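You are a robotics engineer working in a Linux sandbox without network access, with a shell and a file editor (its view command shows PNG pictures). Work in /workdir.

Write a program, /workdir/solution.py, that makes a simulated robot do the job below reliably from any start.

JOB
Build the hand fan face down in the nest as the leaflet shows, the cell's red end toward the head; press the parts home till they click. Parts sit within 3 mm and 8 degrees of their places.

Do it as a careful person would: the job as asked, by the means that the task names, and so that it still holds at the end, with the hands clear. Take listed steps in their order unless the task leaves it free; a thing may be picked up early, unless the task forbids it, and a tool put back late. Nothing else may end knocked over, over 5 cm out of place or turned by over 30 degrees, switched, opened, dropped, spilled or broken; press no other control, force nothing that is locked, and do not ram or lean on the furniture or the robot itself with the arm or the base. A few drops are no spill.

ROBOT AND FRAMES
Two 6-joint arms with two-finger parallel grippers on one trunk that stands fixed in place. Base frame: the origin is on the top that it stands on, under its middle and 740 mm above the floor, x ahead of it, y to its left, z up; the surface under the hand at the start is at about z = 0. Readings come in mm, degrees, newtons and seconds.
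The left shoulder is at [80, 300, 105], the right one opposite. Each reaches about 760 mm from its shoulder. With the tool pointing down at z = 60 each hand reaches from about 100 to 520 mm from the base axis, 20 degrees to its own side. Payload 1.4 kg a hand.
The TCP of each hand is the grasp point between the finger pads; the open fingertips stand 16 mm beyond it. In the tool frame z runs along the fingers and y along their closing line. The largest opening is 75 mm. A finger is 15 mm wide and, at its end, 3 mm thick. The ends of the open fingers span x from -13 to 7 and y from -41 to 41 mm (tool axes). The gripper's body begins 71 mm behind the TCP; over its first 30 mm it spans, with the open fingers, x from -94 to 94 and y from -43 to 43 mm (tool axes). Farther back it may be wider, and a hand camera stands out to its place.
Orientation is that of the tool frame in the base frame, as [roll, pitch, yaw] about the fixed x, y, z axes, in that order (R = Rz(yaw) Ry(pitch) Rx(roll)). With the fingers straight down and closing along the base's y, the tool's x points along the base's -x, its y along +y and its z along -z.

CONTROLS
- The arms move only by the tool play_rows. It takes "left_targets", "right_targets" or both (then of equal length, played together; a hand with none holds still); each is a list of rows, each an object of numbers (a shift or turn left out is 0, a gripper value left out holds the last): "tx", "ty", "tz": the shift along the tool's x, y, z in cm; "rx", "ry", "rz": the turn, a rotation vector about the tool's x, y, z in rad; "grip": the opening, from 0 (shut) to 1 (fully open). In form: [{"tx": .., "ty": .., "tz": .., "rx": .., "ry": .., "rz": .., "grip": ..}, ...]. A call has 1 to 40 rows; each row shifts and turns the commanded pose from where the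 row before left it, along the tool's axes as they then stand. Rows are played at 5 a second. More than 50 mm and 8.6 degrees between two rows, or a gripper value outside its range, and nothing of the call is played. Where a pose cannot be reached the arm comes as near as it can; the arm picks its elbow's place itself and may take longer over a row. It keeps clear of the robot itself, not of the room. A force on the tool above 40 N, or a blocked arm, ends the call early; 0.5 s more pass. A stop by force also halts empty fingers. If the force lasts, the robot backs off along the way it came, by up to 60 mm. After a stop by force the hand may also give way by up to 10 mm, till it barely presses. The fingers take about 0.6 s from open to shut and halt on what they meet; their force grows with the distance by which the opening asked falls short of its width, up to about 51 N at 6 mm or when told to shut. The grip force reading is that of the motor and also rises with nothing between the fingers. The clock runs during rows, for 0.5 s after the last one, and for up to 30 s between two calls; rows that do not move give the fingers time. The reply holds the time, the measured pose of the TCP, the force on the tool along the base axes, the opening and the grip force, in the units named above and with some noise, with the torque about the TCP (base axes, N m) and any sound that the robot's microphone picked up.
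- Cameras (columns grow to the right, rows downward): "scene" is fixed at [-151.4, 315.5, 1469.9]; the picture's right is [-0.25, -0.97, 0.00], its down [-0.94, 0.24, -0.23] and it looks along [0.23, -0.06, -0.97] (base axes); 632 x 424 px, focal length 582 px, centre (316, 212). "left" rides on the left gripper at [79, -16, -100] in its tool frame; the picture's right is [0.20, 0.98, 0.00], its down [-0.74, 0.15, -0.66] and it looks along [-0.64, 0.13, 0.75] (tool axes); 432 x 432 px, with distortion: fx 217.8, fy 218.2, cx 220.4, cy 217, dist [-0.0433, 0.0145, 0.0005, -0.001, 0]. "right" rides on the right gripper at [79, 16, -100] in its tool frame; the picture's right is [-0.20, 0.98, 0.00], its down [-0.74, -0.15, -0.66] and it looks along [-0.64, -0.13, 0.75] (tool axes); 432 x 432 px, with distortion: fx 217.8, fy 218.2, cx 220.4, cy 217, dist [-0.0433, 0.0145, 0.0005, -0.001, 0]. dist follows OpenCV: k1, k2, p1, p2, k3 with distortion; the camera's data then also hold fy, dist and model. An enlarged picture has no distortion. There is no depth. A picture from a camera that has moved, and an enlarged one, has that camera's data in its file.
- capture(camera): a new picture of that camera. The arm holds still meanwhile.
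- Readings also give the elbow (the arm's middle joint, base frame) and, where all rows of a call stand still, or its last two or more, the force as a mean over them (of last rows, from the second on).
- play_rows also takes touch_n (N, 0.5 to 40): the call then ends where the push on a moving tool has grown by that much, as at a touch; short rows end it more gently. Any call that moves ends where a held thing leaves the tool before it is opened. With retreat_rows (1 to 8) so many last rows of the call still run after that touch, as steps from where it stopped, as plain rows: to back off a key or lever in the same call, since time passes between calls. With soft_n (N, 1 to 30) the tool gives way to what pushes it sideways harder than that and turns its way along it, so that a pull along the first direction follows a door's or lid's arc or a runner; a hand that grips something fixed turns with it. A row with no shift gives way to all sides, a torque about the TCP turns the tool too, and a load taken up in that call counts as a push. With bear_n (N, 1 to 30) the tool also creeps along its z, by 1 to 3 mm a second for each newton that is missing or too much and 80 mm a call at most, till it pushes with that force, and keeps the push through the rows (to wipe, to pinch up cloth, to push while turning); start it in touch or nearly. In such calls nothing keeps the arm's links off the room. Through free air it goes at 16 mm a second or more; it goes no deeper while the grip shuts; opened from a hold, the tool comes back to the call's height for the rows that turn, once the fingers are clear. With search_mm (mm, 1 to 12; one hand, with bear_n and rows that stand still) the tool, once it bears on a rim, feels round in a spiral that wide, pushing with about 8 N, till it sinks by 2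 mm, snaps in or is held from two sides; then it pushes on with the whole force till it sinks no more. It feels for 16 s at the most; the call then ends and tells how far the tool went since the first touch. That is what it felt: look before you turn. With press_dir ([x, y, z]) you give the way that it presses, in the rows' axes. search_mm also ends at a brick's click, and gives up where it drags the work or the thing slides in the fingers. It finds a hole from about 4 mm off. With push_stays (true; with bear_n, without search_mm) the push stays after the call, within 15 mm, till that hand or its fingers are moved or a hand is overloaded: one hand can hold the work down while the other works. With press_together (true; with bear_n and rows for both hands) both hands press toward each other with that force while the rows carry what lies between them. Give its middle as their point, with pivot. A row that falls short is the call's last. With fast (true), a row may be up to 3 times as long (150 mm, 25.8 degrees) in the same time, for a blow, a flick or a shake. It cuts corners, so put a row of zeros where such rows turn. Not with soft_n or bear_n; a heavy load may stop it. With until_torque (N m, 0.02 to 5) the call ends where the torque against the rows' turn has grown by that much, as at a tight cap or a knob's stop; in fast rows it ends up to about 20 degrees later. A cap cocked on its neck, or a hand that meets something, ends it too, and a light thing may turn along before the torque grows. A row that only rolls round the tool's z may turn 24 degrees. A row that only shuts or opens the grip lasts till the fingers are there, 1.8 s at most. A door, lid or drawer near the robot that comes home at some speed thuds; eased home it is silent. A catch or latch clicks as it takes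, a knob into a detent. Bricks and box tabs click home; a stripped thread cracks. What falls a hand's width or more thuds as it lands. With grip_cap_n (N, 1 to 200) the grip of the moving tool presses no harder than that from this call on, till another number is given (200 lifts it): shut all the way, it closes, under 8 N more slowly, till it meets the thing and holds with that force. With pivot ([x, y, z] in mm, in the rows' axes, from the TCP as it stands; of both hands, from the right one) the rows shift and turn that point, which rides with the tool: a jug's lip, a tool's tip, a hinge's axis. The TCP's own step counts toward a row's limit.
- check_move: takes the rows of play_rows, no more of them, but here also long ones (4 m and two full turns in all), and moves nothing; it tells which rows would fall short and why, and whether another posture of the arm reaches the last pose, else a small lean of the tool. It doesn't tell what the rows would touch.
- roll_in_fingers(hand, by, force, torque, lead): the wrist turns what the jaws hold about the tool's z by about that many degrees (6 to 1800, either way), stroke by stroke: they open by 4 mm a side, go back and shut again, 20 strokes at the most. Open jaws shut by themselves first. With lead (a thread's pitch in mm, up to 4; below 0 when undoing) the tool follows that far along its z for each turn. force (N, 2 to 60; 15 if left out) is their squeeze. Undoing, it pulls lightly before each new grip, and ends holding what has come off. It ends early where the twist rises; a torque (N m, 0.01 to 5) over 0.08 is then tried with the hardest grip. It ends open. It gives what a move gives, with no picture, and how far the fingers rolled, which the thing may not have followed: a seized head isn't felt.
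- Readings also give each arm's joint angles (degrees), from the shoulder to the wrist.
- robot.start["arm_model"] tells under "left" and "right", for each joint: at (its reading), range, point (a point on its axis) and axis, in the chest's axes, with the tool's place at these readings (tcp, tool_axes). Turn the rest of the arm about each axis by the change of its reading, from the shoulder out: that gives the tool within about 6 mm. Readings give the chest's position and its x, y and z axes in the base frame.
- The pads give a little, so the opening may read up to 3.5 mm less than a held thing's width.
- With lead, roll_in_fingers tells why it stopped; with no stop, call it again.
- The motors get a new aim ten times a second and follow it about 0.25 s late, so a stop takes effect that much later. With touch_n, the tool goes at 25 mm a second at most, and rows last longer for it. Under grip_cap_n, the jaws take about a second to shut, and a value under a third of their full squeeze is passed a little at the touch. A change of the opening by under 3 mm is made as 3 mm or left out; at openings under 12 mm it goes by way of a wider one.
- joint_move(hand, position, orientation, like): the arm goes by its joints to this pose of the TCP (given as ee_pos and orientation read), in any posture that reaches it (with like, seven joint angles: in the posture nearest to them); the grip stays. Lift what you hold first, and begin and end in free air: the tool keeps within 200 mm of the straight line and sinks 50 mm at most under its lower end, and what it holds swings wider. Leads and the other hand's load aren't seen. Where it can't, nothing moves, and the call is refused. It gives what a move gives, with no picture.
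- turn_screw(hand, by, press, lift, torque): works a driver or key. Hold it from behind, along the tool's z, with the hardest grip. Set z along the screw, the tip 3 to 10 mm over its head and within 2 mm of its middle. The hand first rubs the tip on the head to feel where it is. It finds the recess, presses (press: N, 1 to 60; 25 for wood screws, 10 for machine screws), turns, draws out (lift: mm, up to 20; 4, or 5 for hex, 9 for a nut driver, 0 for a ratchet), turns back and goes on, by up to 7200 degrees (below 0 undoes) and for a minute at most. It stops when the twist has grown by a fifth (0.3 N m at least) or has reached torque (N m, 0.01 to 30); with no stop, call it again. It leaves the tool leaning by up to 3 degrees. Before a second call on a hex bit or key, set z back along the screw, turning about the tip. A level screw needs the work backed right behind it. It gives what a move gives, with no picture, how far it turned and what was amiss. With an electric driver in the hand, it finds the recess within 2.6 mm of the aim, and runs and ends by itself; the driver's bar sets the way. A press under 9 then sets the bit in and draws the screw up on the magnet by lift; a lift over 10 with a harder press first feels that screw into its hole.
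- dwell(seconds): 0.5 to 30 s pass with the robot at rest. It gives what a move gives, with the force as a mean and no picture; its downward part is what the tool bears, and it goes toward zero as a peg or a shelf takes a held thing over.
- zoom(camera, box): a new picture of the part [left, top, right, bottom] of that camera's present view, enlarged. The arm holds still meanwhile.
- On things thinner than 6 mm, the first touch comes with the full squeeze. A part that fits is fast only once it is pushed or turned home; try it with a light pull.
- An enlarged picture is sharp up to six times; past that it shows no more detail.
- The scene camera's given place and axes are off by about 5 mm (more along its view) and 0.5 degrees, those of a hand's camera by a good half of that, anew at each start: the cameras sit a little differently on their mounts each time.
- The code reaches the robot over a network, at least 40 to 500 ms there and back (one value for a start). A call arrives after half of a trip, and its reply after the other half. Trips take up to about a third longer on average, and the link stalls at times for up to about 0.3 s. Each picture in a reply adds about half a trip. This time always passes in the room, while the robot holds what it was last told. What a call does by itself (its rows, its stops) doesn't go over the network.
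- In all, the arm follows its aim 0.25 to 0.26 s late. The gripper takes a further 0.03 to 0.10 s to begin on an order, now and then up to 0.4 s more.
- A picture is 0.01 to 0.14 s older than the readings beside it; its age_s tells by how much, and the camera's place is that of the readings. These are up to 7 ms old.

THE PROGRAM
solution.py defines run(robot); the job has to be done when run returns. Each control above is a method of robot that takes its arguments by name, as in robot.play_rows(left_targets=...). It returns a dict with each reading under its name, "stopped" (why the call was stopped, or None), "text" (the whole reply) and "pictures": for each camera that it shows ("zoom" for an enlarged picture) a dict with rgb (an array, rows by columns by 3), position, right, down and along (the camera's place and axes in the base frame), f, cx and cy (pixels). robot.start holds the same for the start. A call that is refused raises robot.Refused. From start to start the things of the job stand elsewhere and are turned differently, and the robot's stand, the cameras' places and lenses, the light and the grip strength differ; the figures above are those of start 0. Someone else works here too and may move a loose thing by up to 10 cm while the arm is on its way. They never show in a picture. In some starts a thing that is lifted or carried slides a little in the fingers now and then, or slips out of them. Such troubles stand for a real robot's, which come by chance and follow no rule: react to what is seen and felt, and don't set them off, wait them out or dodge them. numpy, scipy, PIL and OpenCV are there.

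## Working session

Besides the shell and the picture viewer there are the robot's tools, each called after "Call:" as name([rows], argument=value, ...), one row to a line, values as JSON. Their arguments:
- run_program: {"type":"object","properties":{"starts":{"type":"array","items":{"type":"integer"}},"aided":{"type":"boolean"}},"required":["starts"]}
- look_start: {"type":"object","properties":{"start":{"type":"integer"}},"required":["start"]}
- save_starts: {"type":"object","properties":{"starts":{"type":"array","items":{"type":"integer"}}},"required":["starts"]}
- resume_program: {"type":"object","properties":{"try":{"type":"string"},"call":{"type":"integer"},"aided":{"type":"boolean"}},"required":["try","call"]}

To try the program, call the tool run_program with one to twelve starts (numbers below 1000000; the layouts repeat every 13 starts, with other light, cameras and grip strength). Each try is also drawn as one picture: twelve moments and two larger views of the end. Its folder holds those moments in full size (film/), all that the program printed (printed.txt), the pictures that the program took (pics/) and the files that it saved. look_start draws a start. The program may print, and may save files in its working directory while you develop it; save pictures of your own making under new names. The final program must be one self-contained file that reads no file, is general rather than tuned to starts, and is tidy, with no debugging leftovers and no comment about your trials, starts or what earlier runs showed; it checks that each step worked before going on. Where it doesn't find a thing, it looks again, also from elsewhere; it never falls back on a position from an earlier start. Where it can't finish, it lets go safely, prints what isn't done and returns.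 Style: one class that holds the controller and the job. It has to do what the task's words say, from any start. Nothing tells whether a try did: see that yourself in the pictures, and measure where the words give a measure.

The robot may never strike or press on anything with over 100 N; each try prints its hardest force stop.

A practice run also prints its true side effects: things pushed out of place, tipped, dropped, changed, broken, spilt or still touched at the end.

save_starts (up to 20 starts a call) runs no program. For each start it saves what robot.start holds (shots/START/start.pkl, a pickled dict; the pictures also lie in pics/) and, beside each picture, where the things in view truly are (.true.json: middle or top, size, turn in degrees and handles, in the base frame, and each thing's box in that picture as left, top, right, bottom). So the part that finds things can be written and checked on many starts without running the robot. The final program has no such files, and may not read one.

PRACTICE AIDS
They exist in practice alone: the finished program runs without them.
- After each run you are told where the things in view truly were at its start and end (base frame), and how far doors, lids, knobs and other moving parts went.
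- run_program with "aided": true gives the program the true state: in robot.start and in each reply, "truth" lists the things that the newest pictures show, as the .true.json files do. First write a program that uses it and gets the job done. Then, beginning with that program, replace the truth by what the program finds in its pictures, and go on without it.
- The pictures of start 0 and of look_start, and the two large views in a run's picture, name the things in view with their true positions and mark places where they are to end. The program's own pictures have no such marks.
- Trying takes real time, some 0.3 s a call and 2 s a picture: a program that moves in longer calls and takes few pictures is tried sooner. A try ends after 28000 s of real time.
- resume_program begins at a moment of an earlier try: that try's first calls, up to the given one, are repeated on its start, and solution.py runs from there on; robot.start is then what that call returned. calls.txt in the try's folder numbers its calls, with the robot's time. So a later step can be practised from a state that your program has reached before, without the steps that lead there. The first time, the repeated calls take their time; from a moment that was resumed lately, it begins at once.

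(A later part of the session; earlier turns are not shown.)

```bash
cd /workdir && cat src/c_models* src/g_plan*
```

```text
# ---------------------------------------------------------------- models


def nest():
    plate = loft([[(-49.35 + e, -164.4 + e, z), (49.35 - e, -164.4 + e, z), (49.35 - e, 44.15 - e, z),
                   (-49.35 + e, 44.15 - e, z)] for e, z in ((0, 8.9), (0, 9.3), (0.7, 10))])
    cheek = prism([(17.5, 22.9), (23.9, 22.9), (23.9, 30.7), (19.5, 33.1), (17.5, 30.4)], -118, -104.2, (0, 2, 1))
    return solid([plate, lathe([(30, 10), (37, 10), (37, 16.9), (31.8, 16.9), (30, 14.85)]),
                  box(-23.9, 23.9, -118, -104.2, 10, 22.9), *mirrored(cheek), box(-7.8, 7.8, -158, -148.3, 10, 32.15),
                  *[disc(4.2, 10, 12, (x, y), 12) for x in (-41.15, 41.15) for y in (-156.2, 35.7)]],
                 [box(-49.3, 49.3, -164.3, 44.1, 0, 8.9)])


PEDESTALS = (-50, 0, 50)


def pallet():
    return solid([box(-75, 75, -28, 28, 0, 5)], [box(x - 6, x + 6, -6, 6, 5, 14) for x in PEDESTALS])


def mast():
    pole = moved(disc(23, 0, 700), pose([0, 0, 90]) @ spin("y", -17))
    return solid([disc(53, 0, 68), disc(37, 68, 102), pole])


def housing():
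    foot = [(27.55, 4.9), (25.4, 4.9), (25.4, 0), (28.3, 0), (29.5, 1.25)]
    rim = [(29.5, 26), (28.25, 26), (27.55, 24.7), (27.55, 22.1), (24.45, 22.1), (24.45, 20.3), (27.55, 20.3)]
    post = prism([(10.4, 6.25), (11.8, 6.25), (11.8, 11.95), (10.4, 10.65)], 7, 11.8, (0, 2, 1))
    return solid([lathe(foot + rim, -50.2, 230.2, 40), lathe(foot + [(29.5, 12.8), (27.55, 12.8)], 230.2, 309.8, 10),
                  disc(18.05, 0, 6.25, sides=40), *repeated(mirrored(post), 4)])


def tile():
    return solid([box(-10.05, 10.05, -10.05, 10.05, 0.15, 3.85)])


def heat_sink():
    fins = [m for y, x in ((4, 8.6), (6, 7.4), (8, 5.2)) for m in mirrored(box(x, 10, y - 0.4, y + 0.4, 8.95, 9))]
    cup = lathe([(7.86, 3), (8.66, 3), (9.65, 8.95), (9.65, 9), (8.66, 9), (7.86, 7.95)], sides=32)
    return solid([box(-10, 10, -10, 10, 0, 2.95), cup, *repeated(fins, 4)], [tube(8, 9.55, 2.95, 8.9, sides=16)])


def motor():
    return solid([turned([(7, 0), (7.6, 0.6), (7.6, 2.45)]), disc(7.6, 2.45, 13.25), disc(0.9, 13.25, 21, sides=20)])


def rotor():
    blade = loft([[(r * np.cos(a), r * np.sin(a), 1.9 + 11.1 * s + e)
                   for r, e in ((8.3, -0.27), (12.5, -0.27), (19.25, -0.27), (19.25, 0.27), (12.5, 0.27), (8.3, 0.27))
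                   for a in [np.radians(68.75 * s + 0.2 * (r - 19.25))]] for s in np.linspace(0, 1, 7)])
    return solid([turned([(8.97, 0.85), (8.97, 14.4), (8.22, 16.6)]), *repeated([blade], 5)])


def frame():
    pairs = [box(15.27, 17.05, -130.45, -21.5, 4.8, 13), box(9.82, 14.87, -113.25, -59.15, 2, 9.84),
             *[box(9.82, 14.87, y - 0.92, y + 0.92, 9.84, 11.87) for y in (-76.85, -93.8)],
             *[box(13.93, 15.27, y - 3.9, y + 3.9, 9.84, 15.3) for y in (-58.15, -102.4)]]
    return solid([lathe([(23, 9), (27, 9), (27, 14.2), (26.35, 17), (23, 17)], -76.1, 256.1, 44),
                  tube(23, 27, 9, 12, first=256.1, last=283.9, sides=4), *[m for pair in pairs for m in mirrored(pair)],
                  box(-13.5, 13.5, -52.6, -27.15, 2, 8.6), box(-9, 9, -28.8, -27.6, 8.6, 11.55),
                  *[box(-3, 3, y - 0.3, y + 0.3, 4.8, 15.1) for y in (-53.35, -120.15)],
                  box(-15.27, 15.27, -121.6, -120.4, 2, 13), box(-10.2, 10.2, -124.57, -121.9, 9.1, 12.8),
                  box(-10.2, 10.2, -130.45, -127.5, 9.1, 12.8)],
                 [box(-15.27, 15.27, -130.35, -25, 1, 2), box(-10.1, 10.1, -130.35, -121.9, 2, 9.1)])


def board():
    return solid([box(-13, 13, -11, 11, 0, 1.05), box(-5.8, 5.8, -5.8, 5.8, 1.05, 9.2),
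                  box(-12.15, -7.65, -3.95, 3.95, 1.05, 4.45), box(7.65, 12.5, -4.25, 4.25, 1.05, 3.9),
                  box(-5, 3, 7.2, 10.15, 1.05, 2.5)])


def cell():
    halves = [(8.4, -32.45), (9.2, -31.65), (9.2, 21.3)], [(9.2, 21.3), (9.2, 31.65), (8.4, 32.45)]
    return solid([moved(turned(profile), pose([0, 0, 9.2]) @ spin("x", -90)) for profile in halves])


def clamp():
    return solid([box(-12.5, 12.5, -7.1, 7.1, 10.4, 11.4), *mirrored(box(9.9, 12.5, -7.1, 7.1, 0, 10.4))])


def wire_loop():
    """The line of light along the shiny wire. The pins count threefold, as it is they that have to fit."""
    bow = [(12.8 * np.cos(a), 11.9 * np.sin(a) - 1.4, 2) for a in np.linspace(np.pi, 2 * np.pi, 13)]
    pins = mirrored(wire([(8.7, 15.1, 2), (11.4, 15.1, 2)]))
    shape = solid([wire([(-12.8, 16, 2), *bow, (12.8, 16, 2)]), *pins * 3])
    shape.gleam = 1.1
    return shape


def shell():
    drum = lathe([(28.05, 0), (29.5, 0), (29.5, 31), (28.1, 31), (27.4, 30.15), (27.4, 24.3), (24.35, 24.3),
                  (24.35, 22.4), (28.05, 22.4)])
    steps = [box(-x, x, -124.5, -27.8, *z) for x, z in ((16.9, (0, 8)), (15.37, (8, 9.7)), (13.45, (9.7, 11.65)))]
    return solid([drum, *steps, box(-10.45, 10.45, -130.5, -124.5, 0, 11.65),
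                  *mirrored(box(29.5, 30.65, -1.8, 1.8, -14.2, 13.15))])


def grille():
    return solid([tube(24.87, 27, 1.4, 4.2), turned([(7, 3.7), (7, 12), (6.05, 13)])])


def trim_ring():
    return solid([lathe([(24.33, 0.2), (26, 0.2), (26, 3.6), (29.5, 3.6), (29.5, 9.75), (28.4, 11), (26.3, 11),
                         (24.33, 8.3)])])


TIP = 16.0
DOWN = pose(R=np.diag([-1.0, 1.0, -1.0]))
# Cross-sections of a finger: distance from its tip, back edge (tool x), inner and outer face (from the opening).
FINGER = np.array([(0, -6.3, 0, 2.5), (1, -7.2, 0, 3.05), (27, -28, 0.3, 7.6), (50, -49, 3, 17), (76, -94, 3, 27)])


def fingers(width, margin=0.0, sections=FINGER):
    m, w = margin, width / 2
    V, F = loft([[(x - m, w + a - m, z), (6.5 + m, w + a - m, z), (6.5 + m, w + b + m, z), (x - m, w + b + m, z)]
                 for d, x, a, b in sections for z in [TIP - d + m * (d == 0)]])
    return [(V, F), (V * [1, -1, 1], F[:, ::-1])]


def gripper(width, margin):
    return solid(fingers(width, margin) + [box(-94, 12, -70, 70, -95, -56), box(-80, 5, -45, 45, -200, -95)])


# ---------------------------------------------------------------- the parts, in the leaflet's order


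def holds(tip, width, headings=(0,), leans=(0,), slack=9, squeeze=200, rest=np.eye(4)):
    """Grasps with the middle of the fingertips at a point of the part as it rests; at heading 0 they close along y."""
    return [SimpleNamespace(pose=inv(rest) @ pose(tip) @ spin("z", a) @ DOWN @ spin("y", lean) @ pose([0, 0, -TIP]),
                            width=width, opening=min(width + slack, 74), lean=abs(lean), squeeze=squeeze)
            for a in headings for lean in leans]


def leaning(grasp, lean):
    """The grasp with the hand leaning further about its closing line, and a little higher for it."""
    T = pose([0, 0, 3.5 * abs(np.sin(np.radians(lean)))]) @ grasp.pose @ pose([0, 0, TIP]) @ spin("y", lean)
    return SimpleNamespace(**{**vars(grasp), "pose": T @ pose([0, 0, -TIP]), "lean": abs(lean)})


def narrowed(grasp):
    """The grasp for a tight spot."""
    return SimpleNamespace(**{**vars(grasp), "opening": grasp.width + 4})


def new_part(name, shape, period=360, catch=0, **more):
    """A thing that looks the same after each period of turn about its z.

    host, seat: the nest or the earlier part that takes it, and its place there. twist: how far it may sit turned.
    entries: heights above the seat at which it meets its guides, each with the shift toward the head that clears it.
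    catch: height at which it waits to be clicked home. overhangs: whether that push is beyond the saddle.
    waits, play: its pose over the seat when let go, and how much that varies. slop: how far aside a push still helps.
    short: height at which the fingers have to let go. release: height under which they may.
    grasps: holds to fit it with. handles: more holds to move it with. presses: where fingertips push it home.
    rests: how it can lie. raisers, shifters: holds to stand it up from its side, and to move it as it lies.
    tint: a colour test and points that pass it. near, fell: where it was lost, and the pose that it fell from.
    let_in: the way by which it came into its seat."""
    low, high = shape.V.min(0), shape.V.max(0)
    usual = dict(catch=catch, release=max(catch, 1.5) + 1, short=0, overhangs=False, twist=7, handles=[],
                 waits=np.eye(4), play=(0.4, 0.4, 3, 2, 2, 2), slop=2.5, rests=[np.eye(4)], tint=None, near=None,
                 fell=None, let_in=None)
    return SimpleNamespace(name=name, shape=shape, period=period, turns=[spin("z", a) for a in range(0, 360, period)],
                           middle=(low + high) / 2, radius=np.linalg.norm(shape.V - (low + high) / 2, axis=1).max(),
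                           **{**usual, **more})


def new_parts():
    along, across, any_way = (0, 180), (90, 270), range(0, 360, 30)
    square, round_ = 90, 15
    side, slants = pose([0, 0, 7.6]) @ spin("x", 90), (0, 15, -15, 28, -28, 35, -35)
    return [
        new_part("front housing", housing(), host="nest", seat=(0, 0, 8.8), entries={7.7: 0}, twist=1.2,
                 grasps=holds((0, 0, 12), 59, (60, 75, 90, 105, 120, 240, 255, 270, 285, 300), (0, 15, -15), 14),
                 handles=holds((0, 0, 5), 59, (0, 30, 150, 180, 210, 330), slack=14),
                 presses=[holds((0, 0, 26), 55.5, (70, 90, 110, 250, 270, 290))]),
        new_part("cooler tile", tile(), square, host="front housing", seat=(0, 0, 6.25), entries={5.7: 0}, short=4.2,
                 release=7.3, tint=(pale, *grid([-3, 3], [-3, 3], [3.85])),
                 grasps=holds((0, 0, 1.3), 20), presses=[holds((0, 0, 4), 0)]),
        new_part("heat sink", heat_sink(), square, host="front housing", seat=(0, 0, 10.25), entries={2: 0}, catch=0.7,
                 grasps=holds((0, 0, 3.5), 20), presses=[holds((0, 0, 9), 15, (0, 30, 60))]),
        new_part("motor", motor(), round_, host="heat sink", seat=(0, 0, 3), entries={6: 0}, catch=2,
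                 grasps=holds((0, 0, 7.5), 15), presses=[holds((0, 0, 13), 6)], rests=[np.eye(4), side],
                 raisers=holds((0, -6, 5.6), 15, [90], [-31], rest=side)
                 + holds((0, -6, 5.6), 15, [270], [31], rest=side),
                 shifters=[hold for y in (-6, -10, -3) for hold in holds((0, y, 5.6), 15, across, slants, rest=side)]
                 + holds((0, -10.5, 4.5), 21, along, slants, squeeze=20, rest=side)),
        new_part("rotor", rotor(), 72, host="motor", seat=(0, 0, 14), entries={6.3: 0}, catch=2,
                 grasps=holds((0, 0, 13.3), 18, (0, 18, 36, 54)), presses=[holds((0, 0, 16.6), 0, (0, 36))]),
        new_part("frame", frame(), host="nest", seat=(0, 0, 23), entries={10: 0, 4.5: 0}, catch=1,
                 grasps=holds((0, -55, 6), 34, across, (0, 15, -15)),
                 handles=holds((0, -85, 6), 34, across) + holds((0, -30, 6), 34, across),
                 presses=[holds((0, 0, 17), 47, (60, 90, 120, 240, 270, 300))]),
        new_part("driver board", board(), host="frame", seat=(0, -40.8, 8.6), entries={6.5: 0, 3: -0.8}, catch=1.1,
                 release=2.2,
                 tint=(red, *grid([-10.3], [-2, 0, 2], [4.45])), presses=[holds((0, 0, 9.2), 0, any_way)],
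                 grasps=holds((0, 0, 5.3), 11.6, across, slack=7) + holds((0, 0, 4), 11.6, along, slack=7)),
        new_part("cell", cell(), host="frame", seat=(0, -86.7, 2), entries={13: 0.6, 10.3: -0.5}, catch=5,
                 tint=(red, *grid([-4, 0, 4], [26.5], [18])),
                 grasps=holds((0, 0, 7), 18, across), presses=[holds((0, 0, 18.4), 0, any_way)],
                 handles=holds((0, -22, 4), 18, across) + holds((0, 21, 4), 18, across) + holds((0, 0, 5), 65, along)),
        new_part("cell clamp", clamp(), 180, host="frame", seat=(0, -85.3, 9.84), entries={3: 0.9}, catch=1,
                 grasps=holds((0, 0, 5), 25, [90]), handles=holds((0, 0, 6), 14.2),
                 presses=[holds((0, 0, 11.4), 0, any_way)]),
        new_part("wire loop", wire_loop(), host="frame", seat=(0, -141.2, 8.5), entries={3.3: -0.9}, catch=2.2,
                 overhangs=True, waits=pose([0, 0, 1.2]) @ spin("x", 4.5), play=(1, 1.5, 0.3, 1.5, 0.5, 2), slop=1.3,
                 grasps=holds((0, -1, -0.5), 28.6, across, (0, 15, -15)) + holds((0, -1, 0.3), 28.6, across),
                 presses=[holds((0, 10.5, 4.3), 22.5, across)]),
        new_part("back shell", shell(), host="frame", seat=(0, 0, 13), entries={14.5: 0, 5: 0}, catch=2.4,
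                 rests=[pose([0, 0, 14.7]) @ spin("x", 6.3)],
                 grasps=holds((0, -66, 2), 33.8, [90], (0, -15), squeeze=12)
                 + holds((0, -48, 2), 33.8, [270], (0, 15, -15), squeeze=12),
                 handles=holds((0, -85, 2), 33.8, across, squeeze=12),
                 presses=[holds((0, 0, 31), 55.5, any_way), holds((0, -85, 11.65), 15, any_way)]),
        new_part("grille", grille(), round_, host="back shell", seat=(0, 0, 24.3), entries={7: 0},
                 grasps=holds((0, 0, 6.5), 14), presses=[holds((0, 0, 13), 0)]),
        new_part("trim ring", trim_ring(), round_, host="back shell", seat=(0, 0, 27.4), entries={4: 0}, catch=1.5,
                 grasps=holds((0, 0, 5), 59, slack=14, squeeze=20), presses=[holds((0, 0, 11), 52)])]

    # ------------------------------------------------------------ choosing hand and grasp

    def comfort(self, arm, T, opening):
        """How much room the arm has at a pose: 0 where it cannot be taken, 1 where there is plenty."""
        q = joint_angles(arm.build, T)
        over = self.eased(arm, raised(T, 45))
        joints = min(room_in_joints(q), room_in_joints(over))
        if joints < 2.5:
            return 0
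        near = min(room_from_self(arm, q, T, opening), room_from_self(arm, over, raised(T, 45), opening))
        if near < 4:
            return 0
        body = next((share for margin, share in ((21, 1), (12, 0.8), (6, 0.4))
                     if self.body_room(arm, q, T, opening, margin) > 6), 0)
        tips = body and next((share for margin, share in ((6, 1), (3, 0.9), (1, 0.5))
                              if self.finger_room(T, opening, margin) > 1), 0)
        failures = sum(np.abs(offset(T, F) * [1, 1, 1, 40, 40, 40]).max() < 10 for F in self.failed)
        return 0.5 ** failures * body * tips * min(1, near / 15) * min(1, 0.6 + joints / 25) * (1 - abs(q[5]) / 900)

    def best_turn(self, arm, part, T, grasp, opening):
        """The most comfortable of the poses that look the same as T, for this grasp."""
        turns = part.turns if upright(T) else [np.eye(4)]
        return max(((self.comfort(arm, T @ S @ grasp.pose, opening), T @ S) for S in turns), key=lambda o: o[0])

    def seat_of(self, part):
        return self.built[part.host] @ pose(part.seat)

    def puts(self, part):
        """Hands and grasps that can bring the part to its seat, with their comfort and the seat's turn."""
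        self.remap(without=(part.name, "nest"))
        options = [(arm, grasp, *self.best_turn(arm, part, self.nest @ self.seat_of(part), grasp, grasp.width + 5))
                   for arm in self.arms for grasp in part.grasps]
        self.remap(without=(part.name,))
        return [(arm, grasp, ease * (1 - grasp.lean / 60), seat) for arm, grasp, ease, seat in options if ease]

    def direct(self, part, T, puts):
        """The best way from the pose T straight into the seat."""
        options = [SimpleNamespace(ease=ease * pick, part=part, arm=arm, grasp=grasp, start=start,
                                   seat=inv(self.nest) @ seat)
                   for arm, grasp, ease, seat in puts if upright(T)
                   for pick, start in [self.best_turn(arm, part, T, grasp, grasp.opening)] if pick]
        return max(options, key=lambda o: o.ease, default=None)

    def free_spots(self, part, origin):
        """Bare places on the mat for a part, the handiest first."""
        bare = ndimage.binary_closing(self.mat, iterations=8) & (self.maps[0][::MAT_CELL, ::MAT_CELL] < 0)
        room = ndimage.distance_transform_edt(bare)[::5, ::5] * MAT_CELL - part.radius
        points = mat_points()[::5, ::5]
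        merit = np.minimum(room, 40) * 6 - np.abs(np.linalg.norm(points[..., :2] - self.arms[0].base, axis=-1) - 260)
        merit -= 0.3 * sum(np.linalg.norm(points - T[:3, 3], axis=-1) for T in (origin, self.nest))
        return points[room > 12][np.argsort(-merit[room > 12])]

    def relay(self, part, puts):
        """The best way to a spot on the mat from which the part gets on: upright, or in reach of a good grasp."""
        T, standing = self.places[part.name], part.rests[0]
        if upright(T) or len(part.rests) == 1:
            straight_down = [grasp for grasp in (*part.grasps, *part.handles) if not grasp.lean]
            leaned = [leaning(grasp, lean) for grasp in straight_down for lean in (0, 15, -15, 28, -28, 36)]
            ways = [(leaned, standing, standing)]
        else:
            ways = [(part.raisers, spin("x", 26), standing), (part.shifters, part.rests[1], part.rests[1])]
        for grasps, held, rest in ways + [([narrowed(g) for g in grasps], held, rest) for grasps, held, rest in ways]:
            picks = [SimpleNamespace(ease=ease * (1 - grasp.lean / 90), part=part, arm=arm, grasp=grasp, start=start,
                                     seat=None)
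                     for arm in self.arms for grasp in grasps
                     for ease, start in [self.best_turn(arm, part, T, grasp, grasp.opening)] if ease]
            for way in sorted(picks, key=lambda o: -o.ease)[:6]:
                if self.choose_spot(part, way, held, rest, puts):
                    return way
        return None

    def choose_spot(self, part, way, held, rest, puts):
        """Adds to a way the pose in which the part is let go and the one in which it comes to rest."""
        options = []
        tips = apply(held @ way.grasp.pose, both_fingers(way.grasp.opening))
        lift = max(-apply(held, part.shape.V)[:, 2].min(), 0.6 - tips[:, 2].min())
        for spot in self.free_spots(part, way.start):
            if len(options) > 25:
                break
            for a in range(0, 360, 30):
                place = pose(spot) @ spin("z", a) @ pose([*-apply(rest, part.middle)[:2], 0])
                low = raised(place @ held, lift)
                ease = self.comfort(way.arm, low @ way.grasp.pose, way.grasp.opening)
                if ease > 0.5 and upright(rest):
                    onward = self.direct(part, place @ rest, puts)
                    options += [(ease * onward.ease, low, place @ rest)] if onward else []
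                elif ease > 0.5:
                    onward = max(self.comfort(self.arms[0], place @ rest @ grasp.pose, grasp.opening)
                                 for grasp in part.raisers)
                    options += [(ease * onward, low, place @ rest)] if onward else []
        if options:
            _, way.low, way.rest = max(options, key=lambda o: o[0])
        return bool(options)

    def fallen_in(self, part, T, puts):
        """The way for a part that already lies about in its seat, if it does."""
        for arm, grasp, ease, seat in sorted(puts, key=lambda put: -put[2]):
            for S in part.turns:
                miss = offset(seat, T @ S)
                if np.linalg.norm(miss[:2]) < 4 and miss[2] < 8 and abs(np.degrees(miss[5])) < 9:
                    del self.places[part.name]
                    return SimpleNamespace(ease=1, part=part, arm=arm, grasp=grasp, start=None,
                                           seat=inv(self.nest) @ seat)
        return None

    def plan(self, part):
        puts, T = self.puts(part), self.places[part.name]
        way = self.fallen_in(part, T, puts) or self.direct(part, T, puts)
        if way is None or way.ease < 0.12:
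            way = self.relay(part, puts) or way
        self.remap()
        if way is None:
            raise RuntimeError("no grasp reaches the " + part.name)
        return way
```

```bash
cd /workdir && cat src/h_move*
```

```text
    # ------------------------------------------------------------ taking and setting down

    def sight(self, arm, part, T):
        """The pose of a loose part in a close look, if it still lies about at T."""
        view = self.look(arm, apply(T, part.middle), part.radius + 14)
        self.keep(view, "sight " + part.name) #D
        poses = [pose(T[:3, 3] + [0, 0, h], rot("z", a) @ T[:3, :3]) for a in (-4, 0, 4) for h in (-2, 1, 4)]
        tilt = 0.5 if part.fell is None else 3
        screens = self.fixed() * (part.fell is None)
        seen = self.locate(view, part, poses, 12, (4, 4, 2, tilt, tilt, 4), screens)
        if seen.met < 0.38:
            print("  sight failed", seen.met) #D
            return None
        expected = pose([*seen.T[:2, 3], T[2, 3]], rot("z", heading(seen.T @ inv(T))) @ T[:3, :3])
        free = seen.T[2, 3] - T[2, 3] #D
        seen = fit([(view, part.shape)], seen.T, (4, 4, 1.2, tilt, tilt, 4), 0.4, screens, expected)
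        print("  sight", offset(T, seen.T) * [1, 1, 1, 57, 57, 57], seen.met, "r", np.linalg.norm(seen.T[:2, 3] - arm.base), "free z", free) #D
        return seen.T

    def regard(self, load, view, sigma):
        """Updates the pose of the held part from a picture, allowing for its having slid between the pads."""
        shape, hand = load.part.shape, self.hand(load.arm)
        expected, cell = hand @ load.pose, max(0.5, 1.3 * shape.gleam)
        mirroring = [(gripper(load.arm.width, 1 + 2 * shape.gleam), hand)] * (shape.gleam > 0)
        guesses = [expected] + search(view, shape, [expected], 2 * sigma[0] + 0.5, cell, mirroring, keep=2)
        seen = held = best_fit(view, shape, guesses, spread_of(sigma, hand), 0.6, mirroring, expected, bloom=0.1)
        slid = held #D
        if held.met < 0.65:
            slides = [hand @ pose([0, 0, TIP - 3 + z]) @ spin("y", a) @ pose([0, 0, 3 - TIP]) @ load.pose
                      for z in np.arange(-3, min(8, self.depth_of(load, np.eye(4))), 1.5) for a in range(-42, 43, 6)]
            slid = best_fit(view, shape, search(view, shape, slides, 0.6, cell, mirroring),
                            spread_of((0.6, 0.2, 1, 1, 4, 1.5), hand), 0.8, mirroring, bloom=0.1)
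            seen = likelier(held, slid, 0.15)
        before = load.pose #D
        load.unseen = 0 if seen.met > 0.2 else load.unseen + 1
        if seen.met > 0.33:
            load.pose = inv(hand) @ seen.T
        print("  in hand", offset(before, load.pose) * [1, 1, 1, 57, 57, 57], held.met, held.gain, slid.met, slid.gain, "SLID" if seen is not held else "") #D

    def look_at_load(self, load, more):
        return self.look(load.arm, apply(self.hand(load.arm) @ load.pose, load.part.middle), load.part.radius + more)

    def depth_of(self, way, T):
        """How far the fingertips reach below the top of the part at T."""
        return apply(T, way.part.shape.V)[:, 2].max() - apply(T @ way.grasp.pose, [0, 0, TIP])[2] + way.grasp.lean / 9

    def pick(self, way):
        """Goes to a loose part, takes a close look and takes it."""
        arm, part = way.arm, way.part
        self.failed.append(way.start @ way.grasp.pose)
        self.grip(arm, way.grasp.opening)
        self.travel(arm, raised(way.start @ way.grasp.pose, self.depth_of(way, way.start) + 18))
        seen = self.sight(arm, part, way.start)
        if seen is None:
            self.forget(part, way.start[:3, 3])
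            raise RuntimeError("the %s is no longer where it was" % part.name)
        self.take(way, seen, 22)
        self.failed.pop()

    def take(self, way, T, lift):
        """Lowers the open fingers round the part at T, grips it and lifts it."""
        arm, part, grasp = way.arm, way.part, way.grasp
        goal = T @ grasp.pose
        above = raised(goal, self.depth_of(way, T) + 3)
        self.slide(arm, above)
        self.settle(arm, above, within=(2, 0.7, 0.7, 1.5), tries=3)
        self.slide(arm, raised(goal, 1), 6)
        self.settle(arm, goal, within=(0.35, 0.6, 0.6, 2), tries=5)
        before = self.hand(arm)
        there = np.linalg.norm(offset(goal, before)[:3]) < 3
        if there:
            self.grip(arm, 0, grasp.squeeze)
        print("  grip", arm.width, grasp.width, "off", offset(goal, before)[:3], offset(goal, self.hand(arm))[:3]) #D
        if not (there and -5 < arm.width - grasp.width < 2):
            self.let_go(arm, grasp.opening, above[2, 3] - goal[2, 3] + 15)
            self.forget(part, T[:3, 3])
            raise RuntimeError("the fingers missed the " + part.name)
        way.pose, way.width, way.unseen = pose([0, 0, -0.4]) @ inv(before) @ T, arm.width, 0
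        way.pose[1, 3] = inv(grasp.pose)[1, 3]
        arm.load, way.start, part.fell, part.let_in = way, T, None, None
        self.places.pop(part.name, None)
        self.remap()
        self.slide(arm, raised(self.hand(arm), lift), 8)
        view = self.look_at_load(way, 8)
        self.keep(view, "held " + part.name) #D
        self.regard(way, view, (1.5, 0.3, 0.5, 1, 2, 2))

    def let_go(self, arm, width, rise):
        arm.load = None
        self.grip(arm, width)
        self.slide(arm, raised(self.hand(arm), rise), 8)

    def lay_aside(self, load):
        """Chooses a spot on the mat for a part that was meant for its seat."""
        puts, rest = self.puts(load.part), load.part.rests[0]
        self.remap()
        if not self.choose_spot(load.part, load, rest, rest, puts):
            raise RuntimeError("there is no room to set the %s down" % load.part.name)
        self.failed.append(self.nest @ load.seat @ load.grasp.pose)
        load.seat = None

    def set_down(self, load):
        arm, part = load.arm, load.part
        self.travel(arm, raised(load.low @ inv(load.pose), 18))
        self.regard(load, self.look_at_load(load, 8), (0.15, 0.1, 0.15, 0.3, 0.5, 0.5))
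        goal = load.low @ inv(load.pose)
        self.slide(arm, raised(goal, 1.5), 5)
        self.follow(arm, [self.dipped(arm, self.joints(arm), self.hand(arm)[2, 3] - goal[2, 3] + 0.8)])
        self.relax(arm)
        self.places[part.name] = load.rest
        self.let_go(arm, load.grasp.opening + 4, 30)
        self.remap()

    # ------------------------------------------------------------ fitting parts in

    def seat_in(self, view, part, seat, screens):
        """Poses of the nest and of a seat in it as this picture shows them, whatever is left of the arm's errors."""
        middle = pose(apply(inv(self.nest), ground(view, view.size / 2, 30)))
        shape = joined([(self.assembly, inv(middle))])
        expected = self.nest @ middle
        guesses = [expected] + search(view, shape, [raised(expected, h) for h in (-2, 0, 2)], 5, 0.7, screens, keep=2)
        seen = best_fit(view, shape, guesses, [1.5, 1.5, 1, 0.25, 0.25, 0.4], 1, screens, expected, 2500)
        print("  nest", offset(expected, seen.T) * [1, 1, 1, 57, 57, 57], seen.met) #D
        nest_pose = work = seen.T @ inv(middle)
        if part.host != "nest":
            parts = joined([(self.things[name].shape, inv(middle) @ T)
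                            for name, T in self.built.items() if name != "nest"])
            before = seen.T #D
            seen = fit([(view, parts)], seen.T, [0.5, 0.5, 0.2, 0.1, 0.1, 0.7], 0.7, screens, count=2000)
            print("  work", offset(before, seen.T) * [1, 1, 1, 57, 57, 57], seen.met) #D
            work = seen.T @ inv(middle)
        return nest_pose, work @ seat

    def aim(self, load, aside):
        """Pose of the seat, shifted a little along the hand's axes, as one picture shows it with the held part."""
        arm, part = load.arm, load.part
        view = self.look_at_load(load, 28)
        self.keep(view, "hover " + part.name) #D
        self.regard(load, view, (0.15, 0.1, 0.15, 0.3, 0.5, 0.5))
        nest, seat = self.seat_in(view, part, load.seat, [(part.shape, self.hand(arm) @ load.pose)])
        self.drawn(view, [(self.assembly, nest), (part.shape, self.hand(arm) @ load.pose)], "hover " + part.name) #D
        return pose([*self.hand(arm)[:2, :2] @ aside, 0]) @ seat

    def lower_in(self, load, seat, aside):
        """One try at lowering the held part into its seat; gives the height above the seat that it came to.

        It passes each entry by the shoulder alone, since every joint that starts to move adds a sideways error."""
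        arm, part = load.arm, load.part

        def above(height):
            return pose(self.nest[:3, :3] @ [0, shift, height]) @ seat @ inv(load.pose)

        def before(entry):
            return tool_pose(arm.build, self.dipped(arm, joint_angles(arm.build, above(entry - 0.5)), -2.5))

        def gap():
            return (inv(seat) @ self.hand(arm) @ load.pose)[2, 3]
        where = lambda: (inv(pose(seat[:3, 3], self.nest[:3, :3])) @ self.hand(arm) @ load.pose)[:3, 3] #D

        end = max(part.short, part.catch - 0.5)
        for entry, shift in part.entries.items():
            if gap() > entry + 6:
                self.slide(arm, before(entry), 5)
                seat = self.aim(load, aside)
            self.settle(arm, before(entry), load.pose[:3, 3], tries=8 if entry == max(part.entries) else 5)
            first = where() #D
            self.follow(arm, [self.dipped(arm, self.joints(arm), gap() - max(entry - 2.5, end))])
            print("  start", first, "dipped", where()) #D
        height = np.inf
        while end + 1.2 < gap() < height - 0.6:
            height = gap()
            self.settle(arm, above(max(end, height - 3)), load.pose[:3, 3], tries=2)
            print("  slid", where()) #D
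        print("  lowered", where(), arm.force) #D
        self.second_opinion(load, seat, seat) #D
        height = gap()
        self.relax(arm)
        return height

    def insert(self, load):
        """Brings the held part into its seat, as deep as it goes lightly; tells whether it went in."""
        arm, part = load.arm, load.part
        hover = max(part.entries) + 9
        self.travel(arm, raised(self.nest @ load.seat, hover) @ inv(load.pose))
        self.checkpoint("over " + part.name) #D
        for n, aside in enumerate([(0, 0), (0, 0), (1.1, 0), (-1.1, 0), (0, 0.8), (0, -0.8)]):
            seat = self.aim(load, aside)
            if load.unseen > 1:
                break
            height = self.lower_in(load, seat, aside)
            if height < part.release + 0.2 * n or self.clicks > self.clicks_due():
                self.let_go(arm, load.grasp.width + 6, self.depth_of(load, np.eye(4)) + 10)
                return True
            self.slide(arm, raised(self.hand(arm), hover - height), 5)
        return False

    def clicks_due(self):
        return sum(part.catch > 0 for part in self.parts if part.name in self.built)

    def inspect(self, arm, part, seat):
        """Poses, as the arm sees them now, of a seat and of the part that should be in it (None if not seen)."""
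        view = self.look(arm, apply(self.nest @ seat, part.middle), part.radius + 25)
        nest, seat = self.seat_in(view, part, seat, [(part.shape, self.nest @ seat)])
        screens, cell = [(self.assembly, nest)], max(0.5, 1.3 * part.shape.gleam)
        usual = seat @ part.waits
        flat = best_fit(view, part.shape, [raised(usual, height) for height in (0, 2, 4)], spread_of(part.play, seat),
                        1, screens, usual, bloom=0.1)
        lean = min(15, 300 / part.radius)
        poses = [raised(seat, height) @ spin("xy", tilt) for height in (3, 7)
                 for tilt in ((0, 0), (lean, 0), (-lean, 0), (0, lean), (0, -lean))]
        askew = best_fit(view, part.shape, search(view, part.shape, poses, 8, cell, screens),
                         [3, 3, 3, 8, 8, 6], 1, screens, bloom=0.1)
        seen = likelier(flat, askew, 0.11)
        T = seen.T if seen.T[2, 3] > seat[2, 3] else at_height(view, part, seen.T, seat[2, 3])
        self.keep(view, "placed " + part.name, seat=seat, nest=nest) #D
        self.drawn(view, [(self.assembly, nest), (part.shape, seen.T)], "placed " + part.name) #D
        print("  placed", offset(np.eye(4), inv(seat) @ seen.T) * [1, 1, 1, 57, 57, 57], flat.met, flat.gain, askew.met, askew.gain, "ASKEW" if seen is askew else "") #D
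        return seat, T if seen.met > 0.27 else None

    def poise(self, arm, part, seat, presses):
        """Brings the fingertips over a part, ready to press it; gives their pose in the seat's frame."""
        self.remap(without=("nest",))
        _, T, hold = max(((*self.best_turn(arm, part, self.nest @ seat, hold, hold.width), hold) for hold in presses),
                         key=lambda o: o[0] - np.linalg.norm(offset(self.hand(arm), o[1] @ o[2].pose)[3:]) / 20)
        self.remap(also=[(part.shape, raised(self.nest @ seat, 4))])
        self.travel(arm, raised(T @ hold.pose, 28))
        self.grip(arm, hold.width)
        return inv(self.nest @ seat) @ T @ hold.pose

    def push(self, arm, goal, most):
        """Presses with the fingertips, harder and harder till it clicks or the force is at its most."""
        self.slide(arm, raised(goal, 5), 5)
        self.settle(arm, raised(goal, 5), within=(1, 0.5, 0.5, 2))
        self.slide(arm, goal, 3)
        for force in range(4, most + 1, 5):
            borne = self.bear(arm, goal, (0, 0, TIP), force)
            if not borne or self.clicks > self.clicks_due():
                break
        print("  push", force, offset(goal, self.hand(arm))[:3], arm.force) #D
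        self.relax(arm)
        self.slide(arm, raised(self.hand(arm), 18), 8)

    def steadying(self, helper):
        """Poses that set a shut hand's lowest corner on the rotor's hub, each with that corner, the best first."""
        hub, tips = apply(self.nest @ self.built["rotor"], [0, 0, 16.6]), grid([0, -6.3, 6.5], [0], [TIP])
        options = []
        for lean, aside, roll in grid(range(0, 61, 10), range(-40, 41, 10), range(-90, 91, 30)):
            T = self.post(helper, self.bearing(helper, hub), 0, 0, lean) @ spin("x", aside) @ spin("z", roll)
            corner = tips[np.argmin(np.round(tips @ T[2, :3] / 2))]
            T[:3, 3] += hub - apply(T, corner)
            ease = self.comfort(helper, raised(T, 8), 0)
            if ease:
                room = self.room_beside(helper, arm_points(helper.build, joint_angles(helper.build, T), T, 0))
                options.append((ease * min(room, 35) * -T[2, 2], T, corner))
        return [option[1:] for option in sorted(options, key=lambda o: -o[0])]

    def hold_down(self, helper):
        """Sets the fingertips on the head of the fan, if they can get there, and leaves them pressing lightly."""
        self.grip(helper, 0)
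        for T, corner in self.steadying(helper)[:3]:
            if self.reach(helper, raised(T, 25)):
                self.slide(helper, raised(T, 5), 5)
                self.settle(helper, raised(T, 5), corner, within=(1, 1, 1, 3), tries=3)
                self.slide(helper, T, 3)
                self.bear(helper, T, corner, 6)
                print("  steady", offset(T, self.hand(helper))[:3], helper.force, helper.q) #D
                return True
        return False

    def push_steadied(self, arm, goal, most):
        """Pushes while the other hand holds the head down, since the work would tip about the saddle."""
        helper = self.other(arm)
        arm.bulk = cKDTree(np.vstack([arm_points(arm.build, joint_angles(arm.build, T), T, arm.width)
                                      for T in (self.hand(arm), goal)]))
        try:
            held = self.hold_down(helper)
            self.push(arm, goal, most)
            if held:
                self.relax(helper)
                self.slide(helper, raised(self.hand(helper), 20), 8)
                helper.parked = self.follow(helper, helper.way_back)
        finally:
            arm.bulk = None

    def centre(self, way, seat):
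        """Pinches from all sides, just above the guides, to nudge a part that has stayed on them into the seat."""
        arm, part = way.arm, way.part
        level = raised(seat, max(part.entries) + 0.8 - apply(way.grasp.pose, [0, 0, TIP])[2])
        poses = [level @ S @ way.grasp.pose for S in part.turns]
        for pair in (poses[::2], poses[1::2]):
            T = max(pair, key=lambda T: room_in_joints(joint_angles(arm.build, T)))
            self.grip(arm, way.grasp.width + 12)
            self.travel(arm, raised(T, 22))
            self.slide(arm, raised(T, 1), 6)
            self.settle(arm, T, within=(0.4, 0.4, 0.4, 2))
            self.grip(arm, way.grasp.width + 0.6, 8)
            self.let_go(arm, way.grasp.width + 6, 22)

    def drive_home(self, way):
        """Checks the part in its seat and presses it till it clicks; gives its pose in the nest, if it is home.

        A part that will not go home is taken out again."""
        arm, part = way.arm, way.part
        for n in range(4):
            press = self.poise(arm, part, way.seat, part.presses[n % len(part.presses)])
            seat, T = self.inspect(arm, part, way.seat)
            clicked = self.clicks > self.clicks_due()
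            if T is None:
                break
            miss = offset(np.eye(4), inv(seat) @ T)
            aside, height = np.linalg.norm(miss[:2]), miss[2]
            tilt = np.degrees(np.linalg.norm(miss[3:5] - rotvec(part.waits)[:2]))
            turned_off = abs(np.degrees(miss[5])) > part.twist and part.period > 15
            down = aside < 1.8 and height < 1.8 and tilt < 5 and not turned_off
            if clicked or down and not part.catch:
                return way.seat @ spin("z", np.degrees(miss[5]))
            if part.short and aside < 5 and n < 2:
                print("centre") #D
                self.centre(way, seat)
            elif aside > part.slop or tilt > (4 if n else 8) or turned_off or n == 3:
                self.grip(arm, way.grasp.width + 6)
                self.take(way, T, max(part.entries) + 10)
                return None
            else:
                push = self.push_steadied if part.overhangs else self.push
                push(arm, seat @ pose(miss[:3]) @ press, (29 if n else 24) if part.catch else 9)
            if self.clicks > self.clicks_due():
                return way.seat @ spin("z", np.degrees(miss[5]))
        self.forget(part, apply(seat, part.middle), seat)
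        raise RuntimeError("the %s is not in its seat" % part.name)

    def advance(self, part):
        """Takes the part a stage further: to a better spot on the mat, or home."""
        way = next((arm.load for arm in self.arms if arm.load), part.let_in)
        if way is None:
            if part.name not in self.places:
                self.seek(part)
            way = self.plan(part)
            print("plan", part.name, way.arm.side, "direct" if way.seat is not None else "relay", round(way.ease, 2), way.grasp.lean) #D
            if way.start is not None:
                self.pick(way)
        if way.arm.load and way.seat is not None and not self.insert(way):
            self.lay_aside(way)
        if way.seat is None:
            self.set_down(way)
            return
        part.let_in = way
        home = self.drive_home(way)
        if home is not None:
            self.built[part.name] = home
            self.assembly = joined([(self.assembly, np.eye(4)), (part.shape, home)])
            self.clicks, self.failed = self.clicks_due(), []
        self.remap()

    def build_in(self, part):
        trouble = "the %s does not go home" % part.name
        part.searches = 0
        for _ in range(8):
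            try:
                self.advance(part)
            except (RuntimeError, self.robot.Refused) as error:
                trouble = error
                print("TROUBLE", error) #D
                self.checkpoint("trouble") #D
                self.remap()
            if part.name in self.built:
                self.checkpoint("built " + part.name) #D
                return
        raise RuntimeError(trouble)

    # ------------------------------------------------------------ the whole job

    def withdraw(self, arm):
        """Sets down what the hand still holds and takes the hand out of the way."""
        if arm.load:
            if arm.load.seat is not None:
                self.lay_aside(arm.load)
            self.set_down(arm.load)
        if not arm.parked:
            self.park(arm)

    def run(self):
        try:
            self.get_ready()
            self.checkpoint("ready") #D
            self.survey()
            self.checkpoint("surveyed") #D
            for part in self.parts:
                self.build_in(part)
        except (RuntimeError, self.robot.Refused) as error:
            print("Stopped: %s." % error)
        for arm in self.arms:
            try:
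                self.withdraw(arm)
            except (RuntimeError, self.robot.Refused) as error:
                print("The %s hand is not clear: %s." % (arm.side, error))
        left = [part.name for part in self.parts if part.name not in self.built]
        print("Not built in: %s." % ", ".join(left) if left else "The fan is built.")
```

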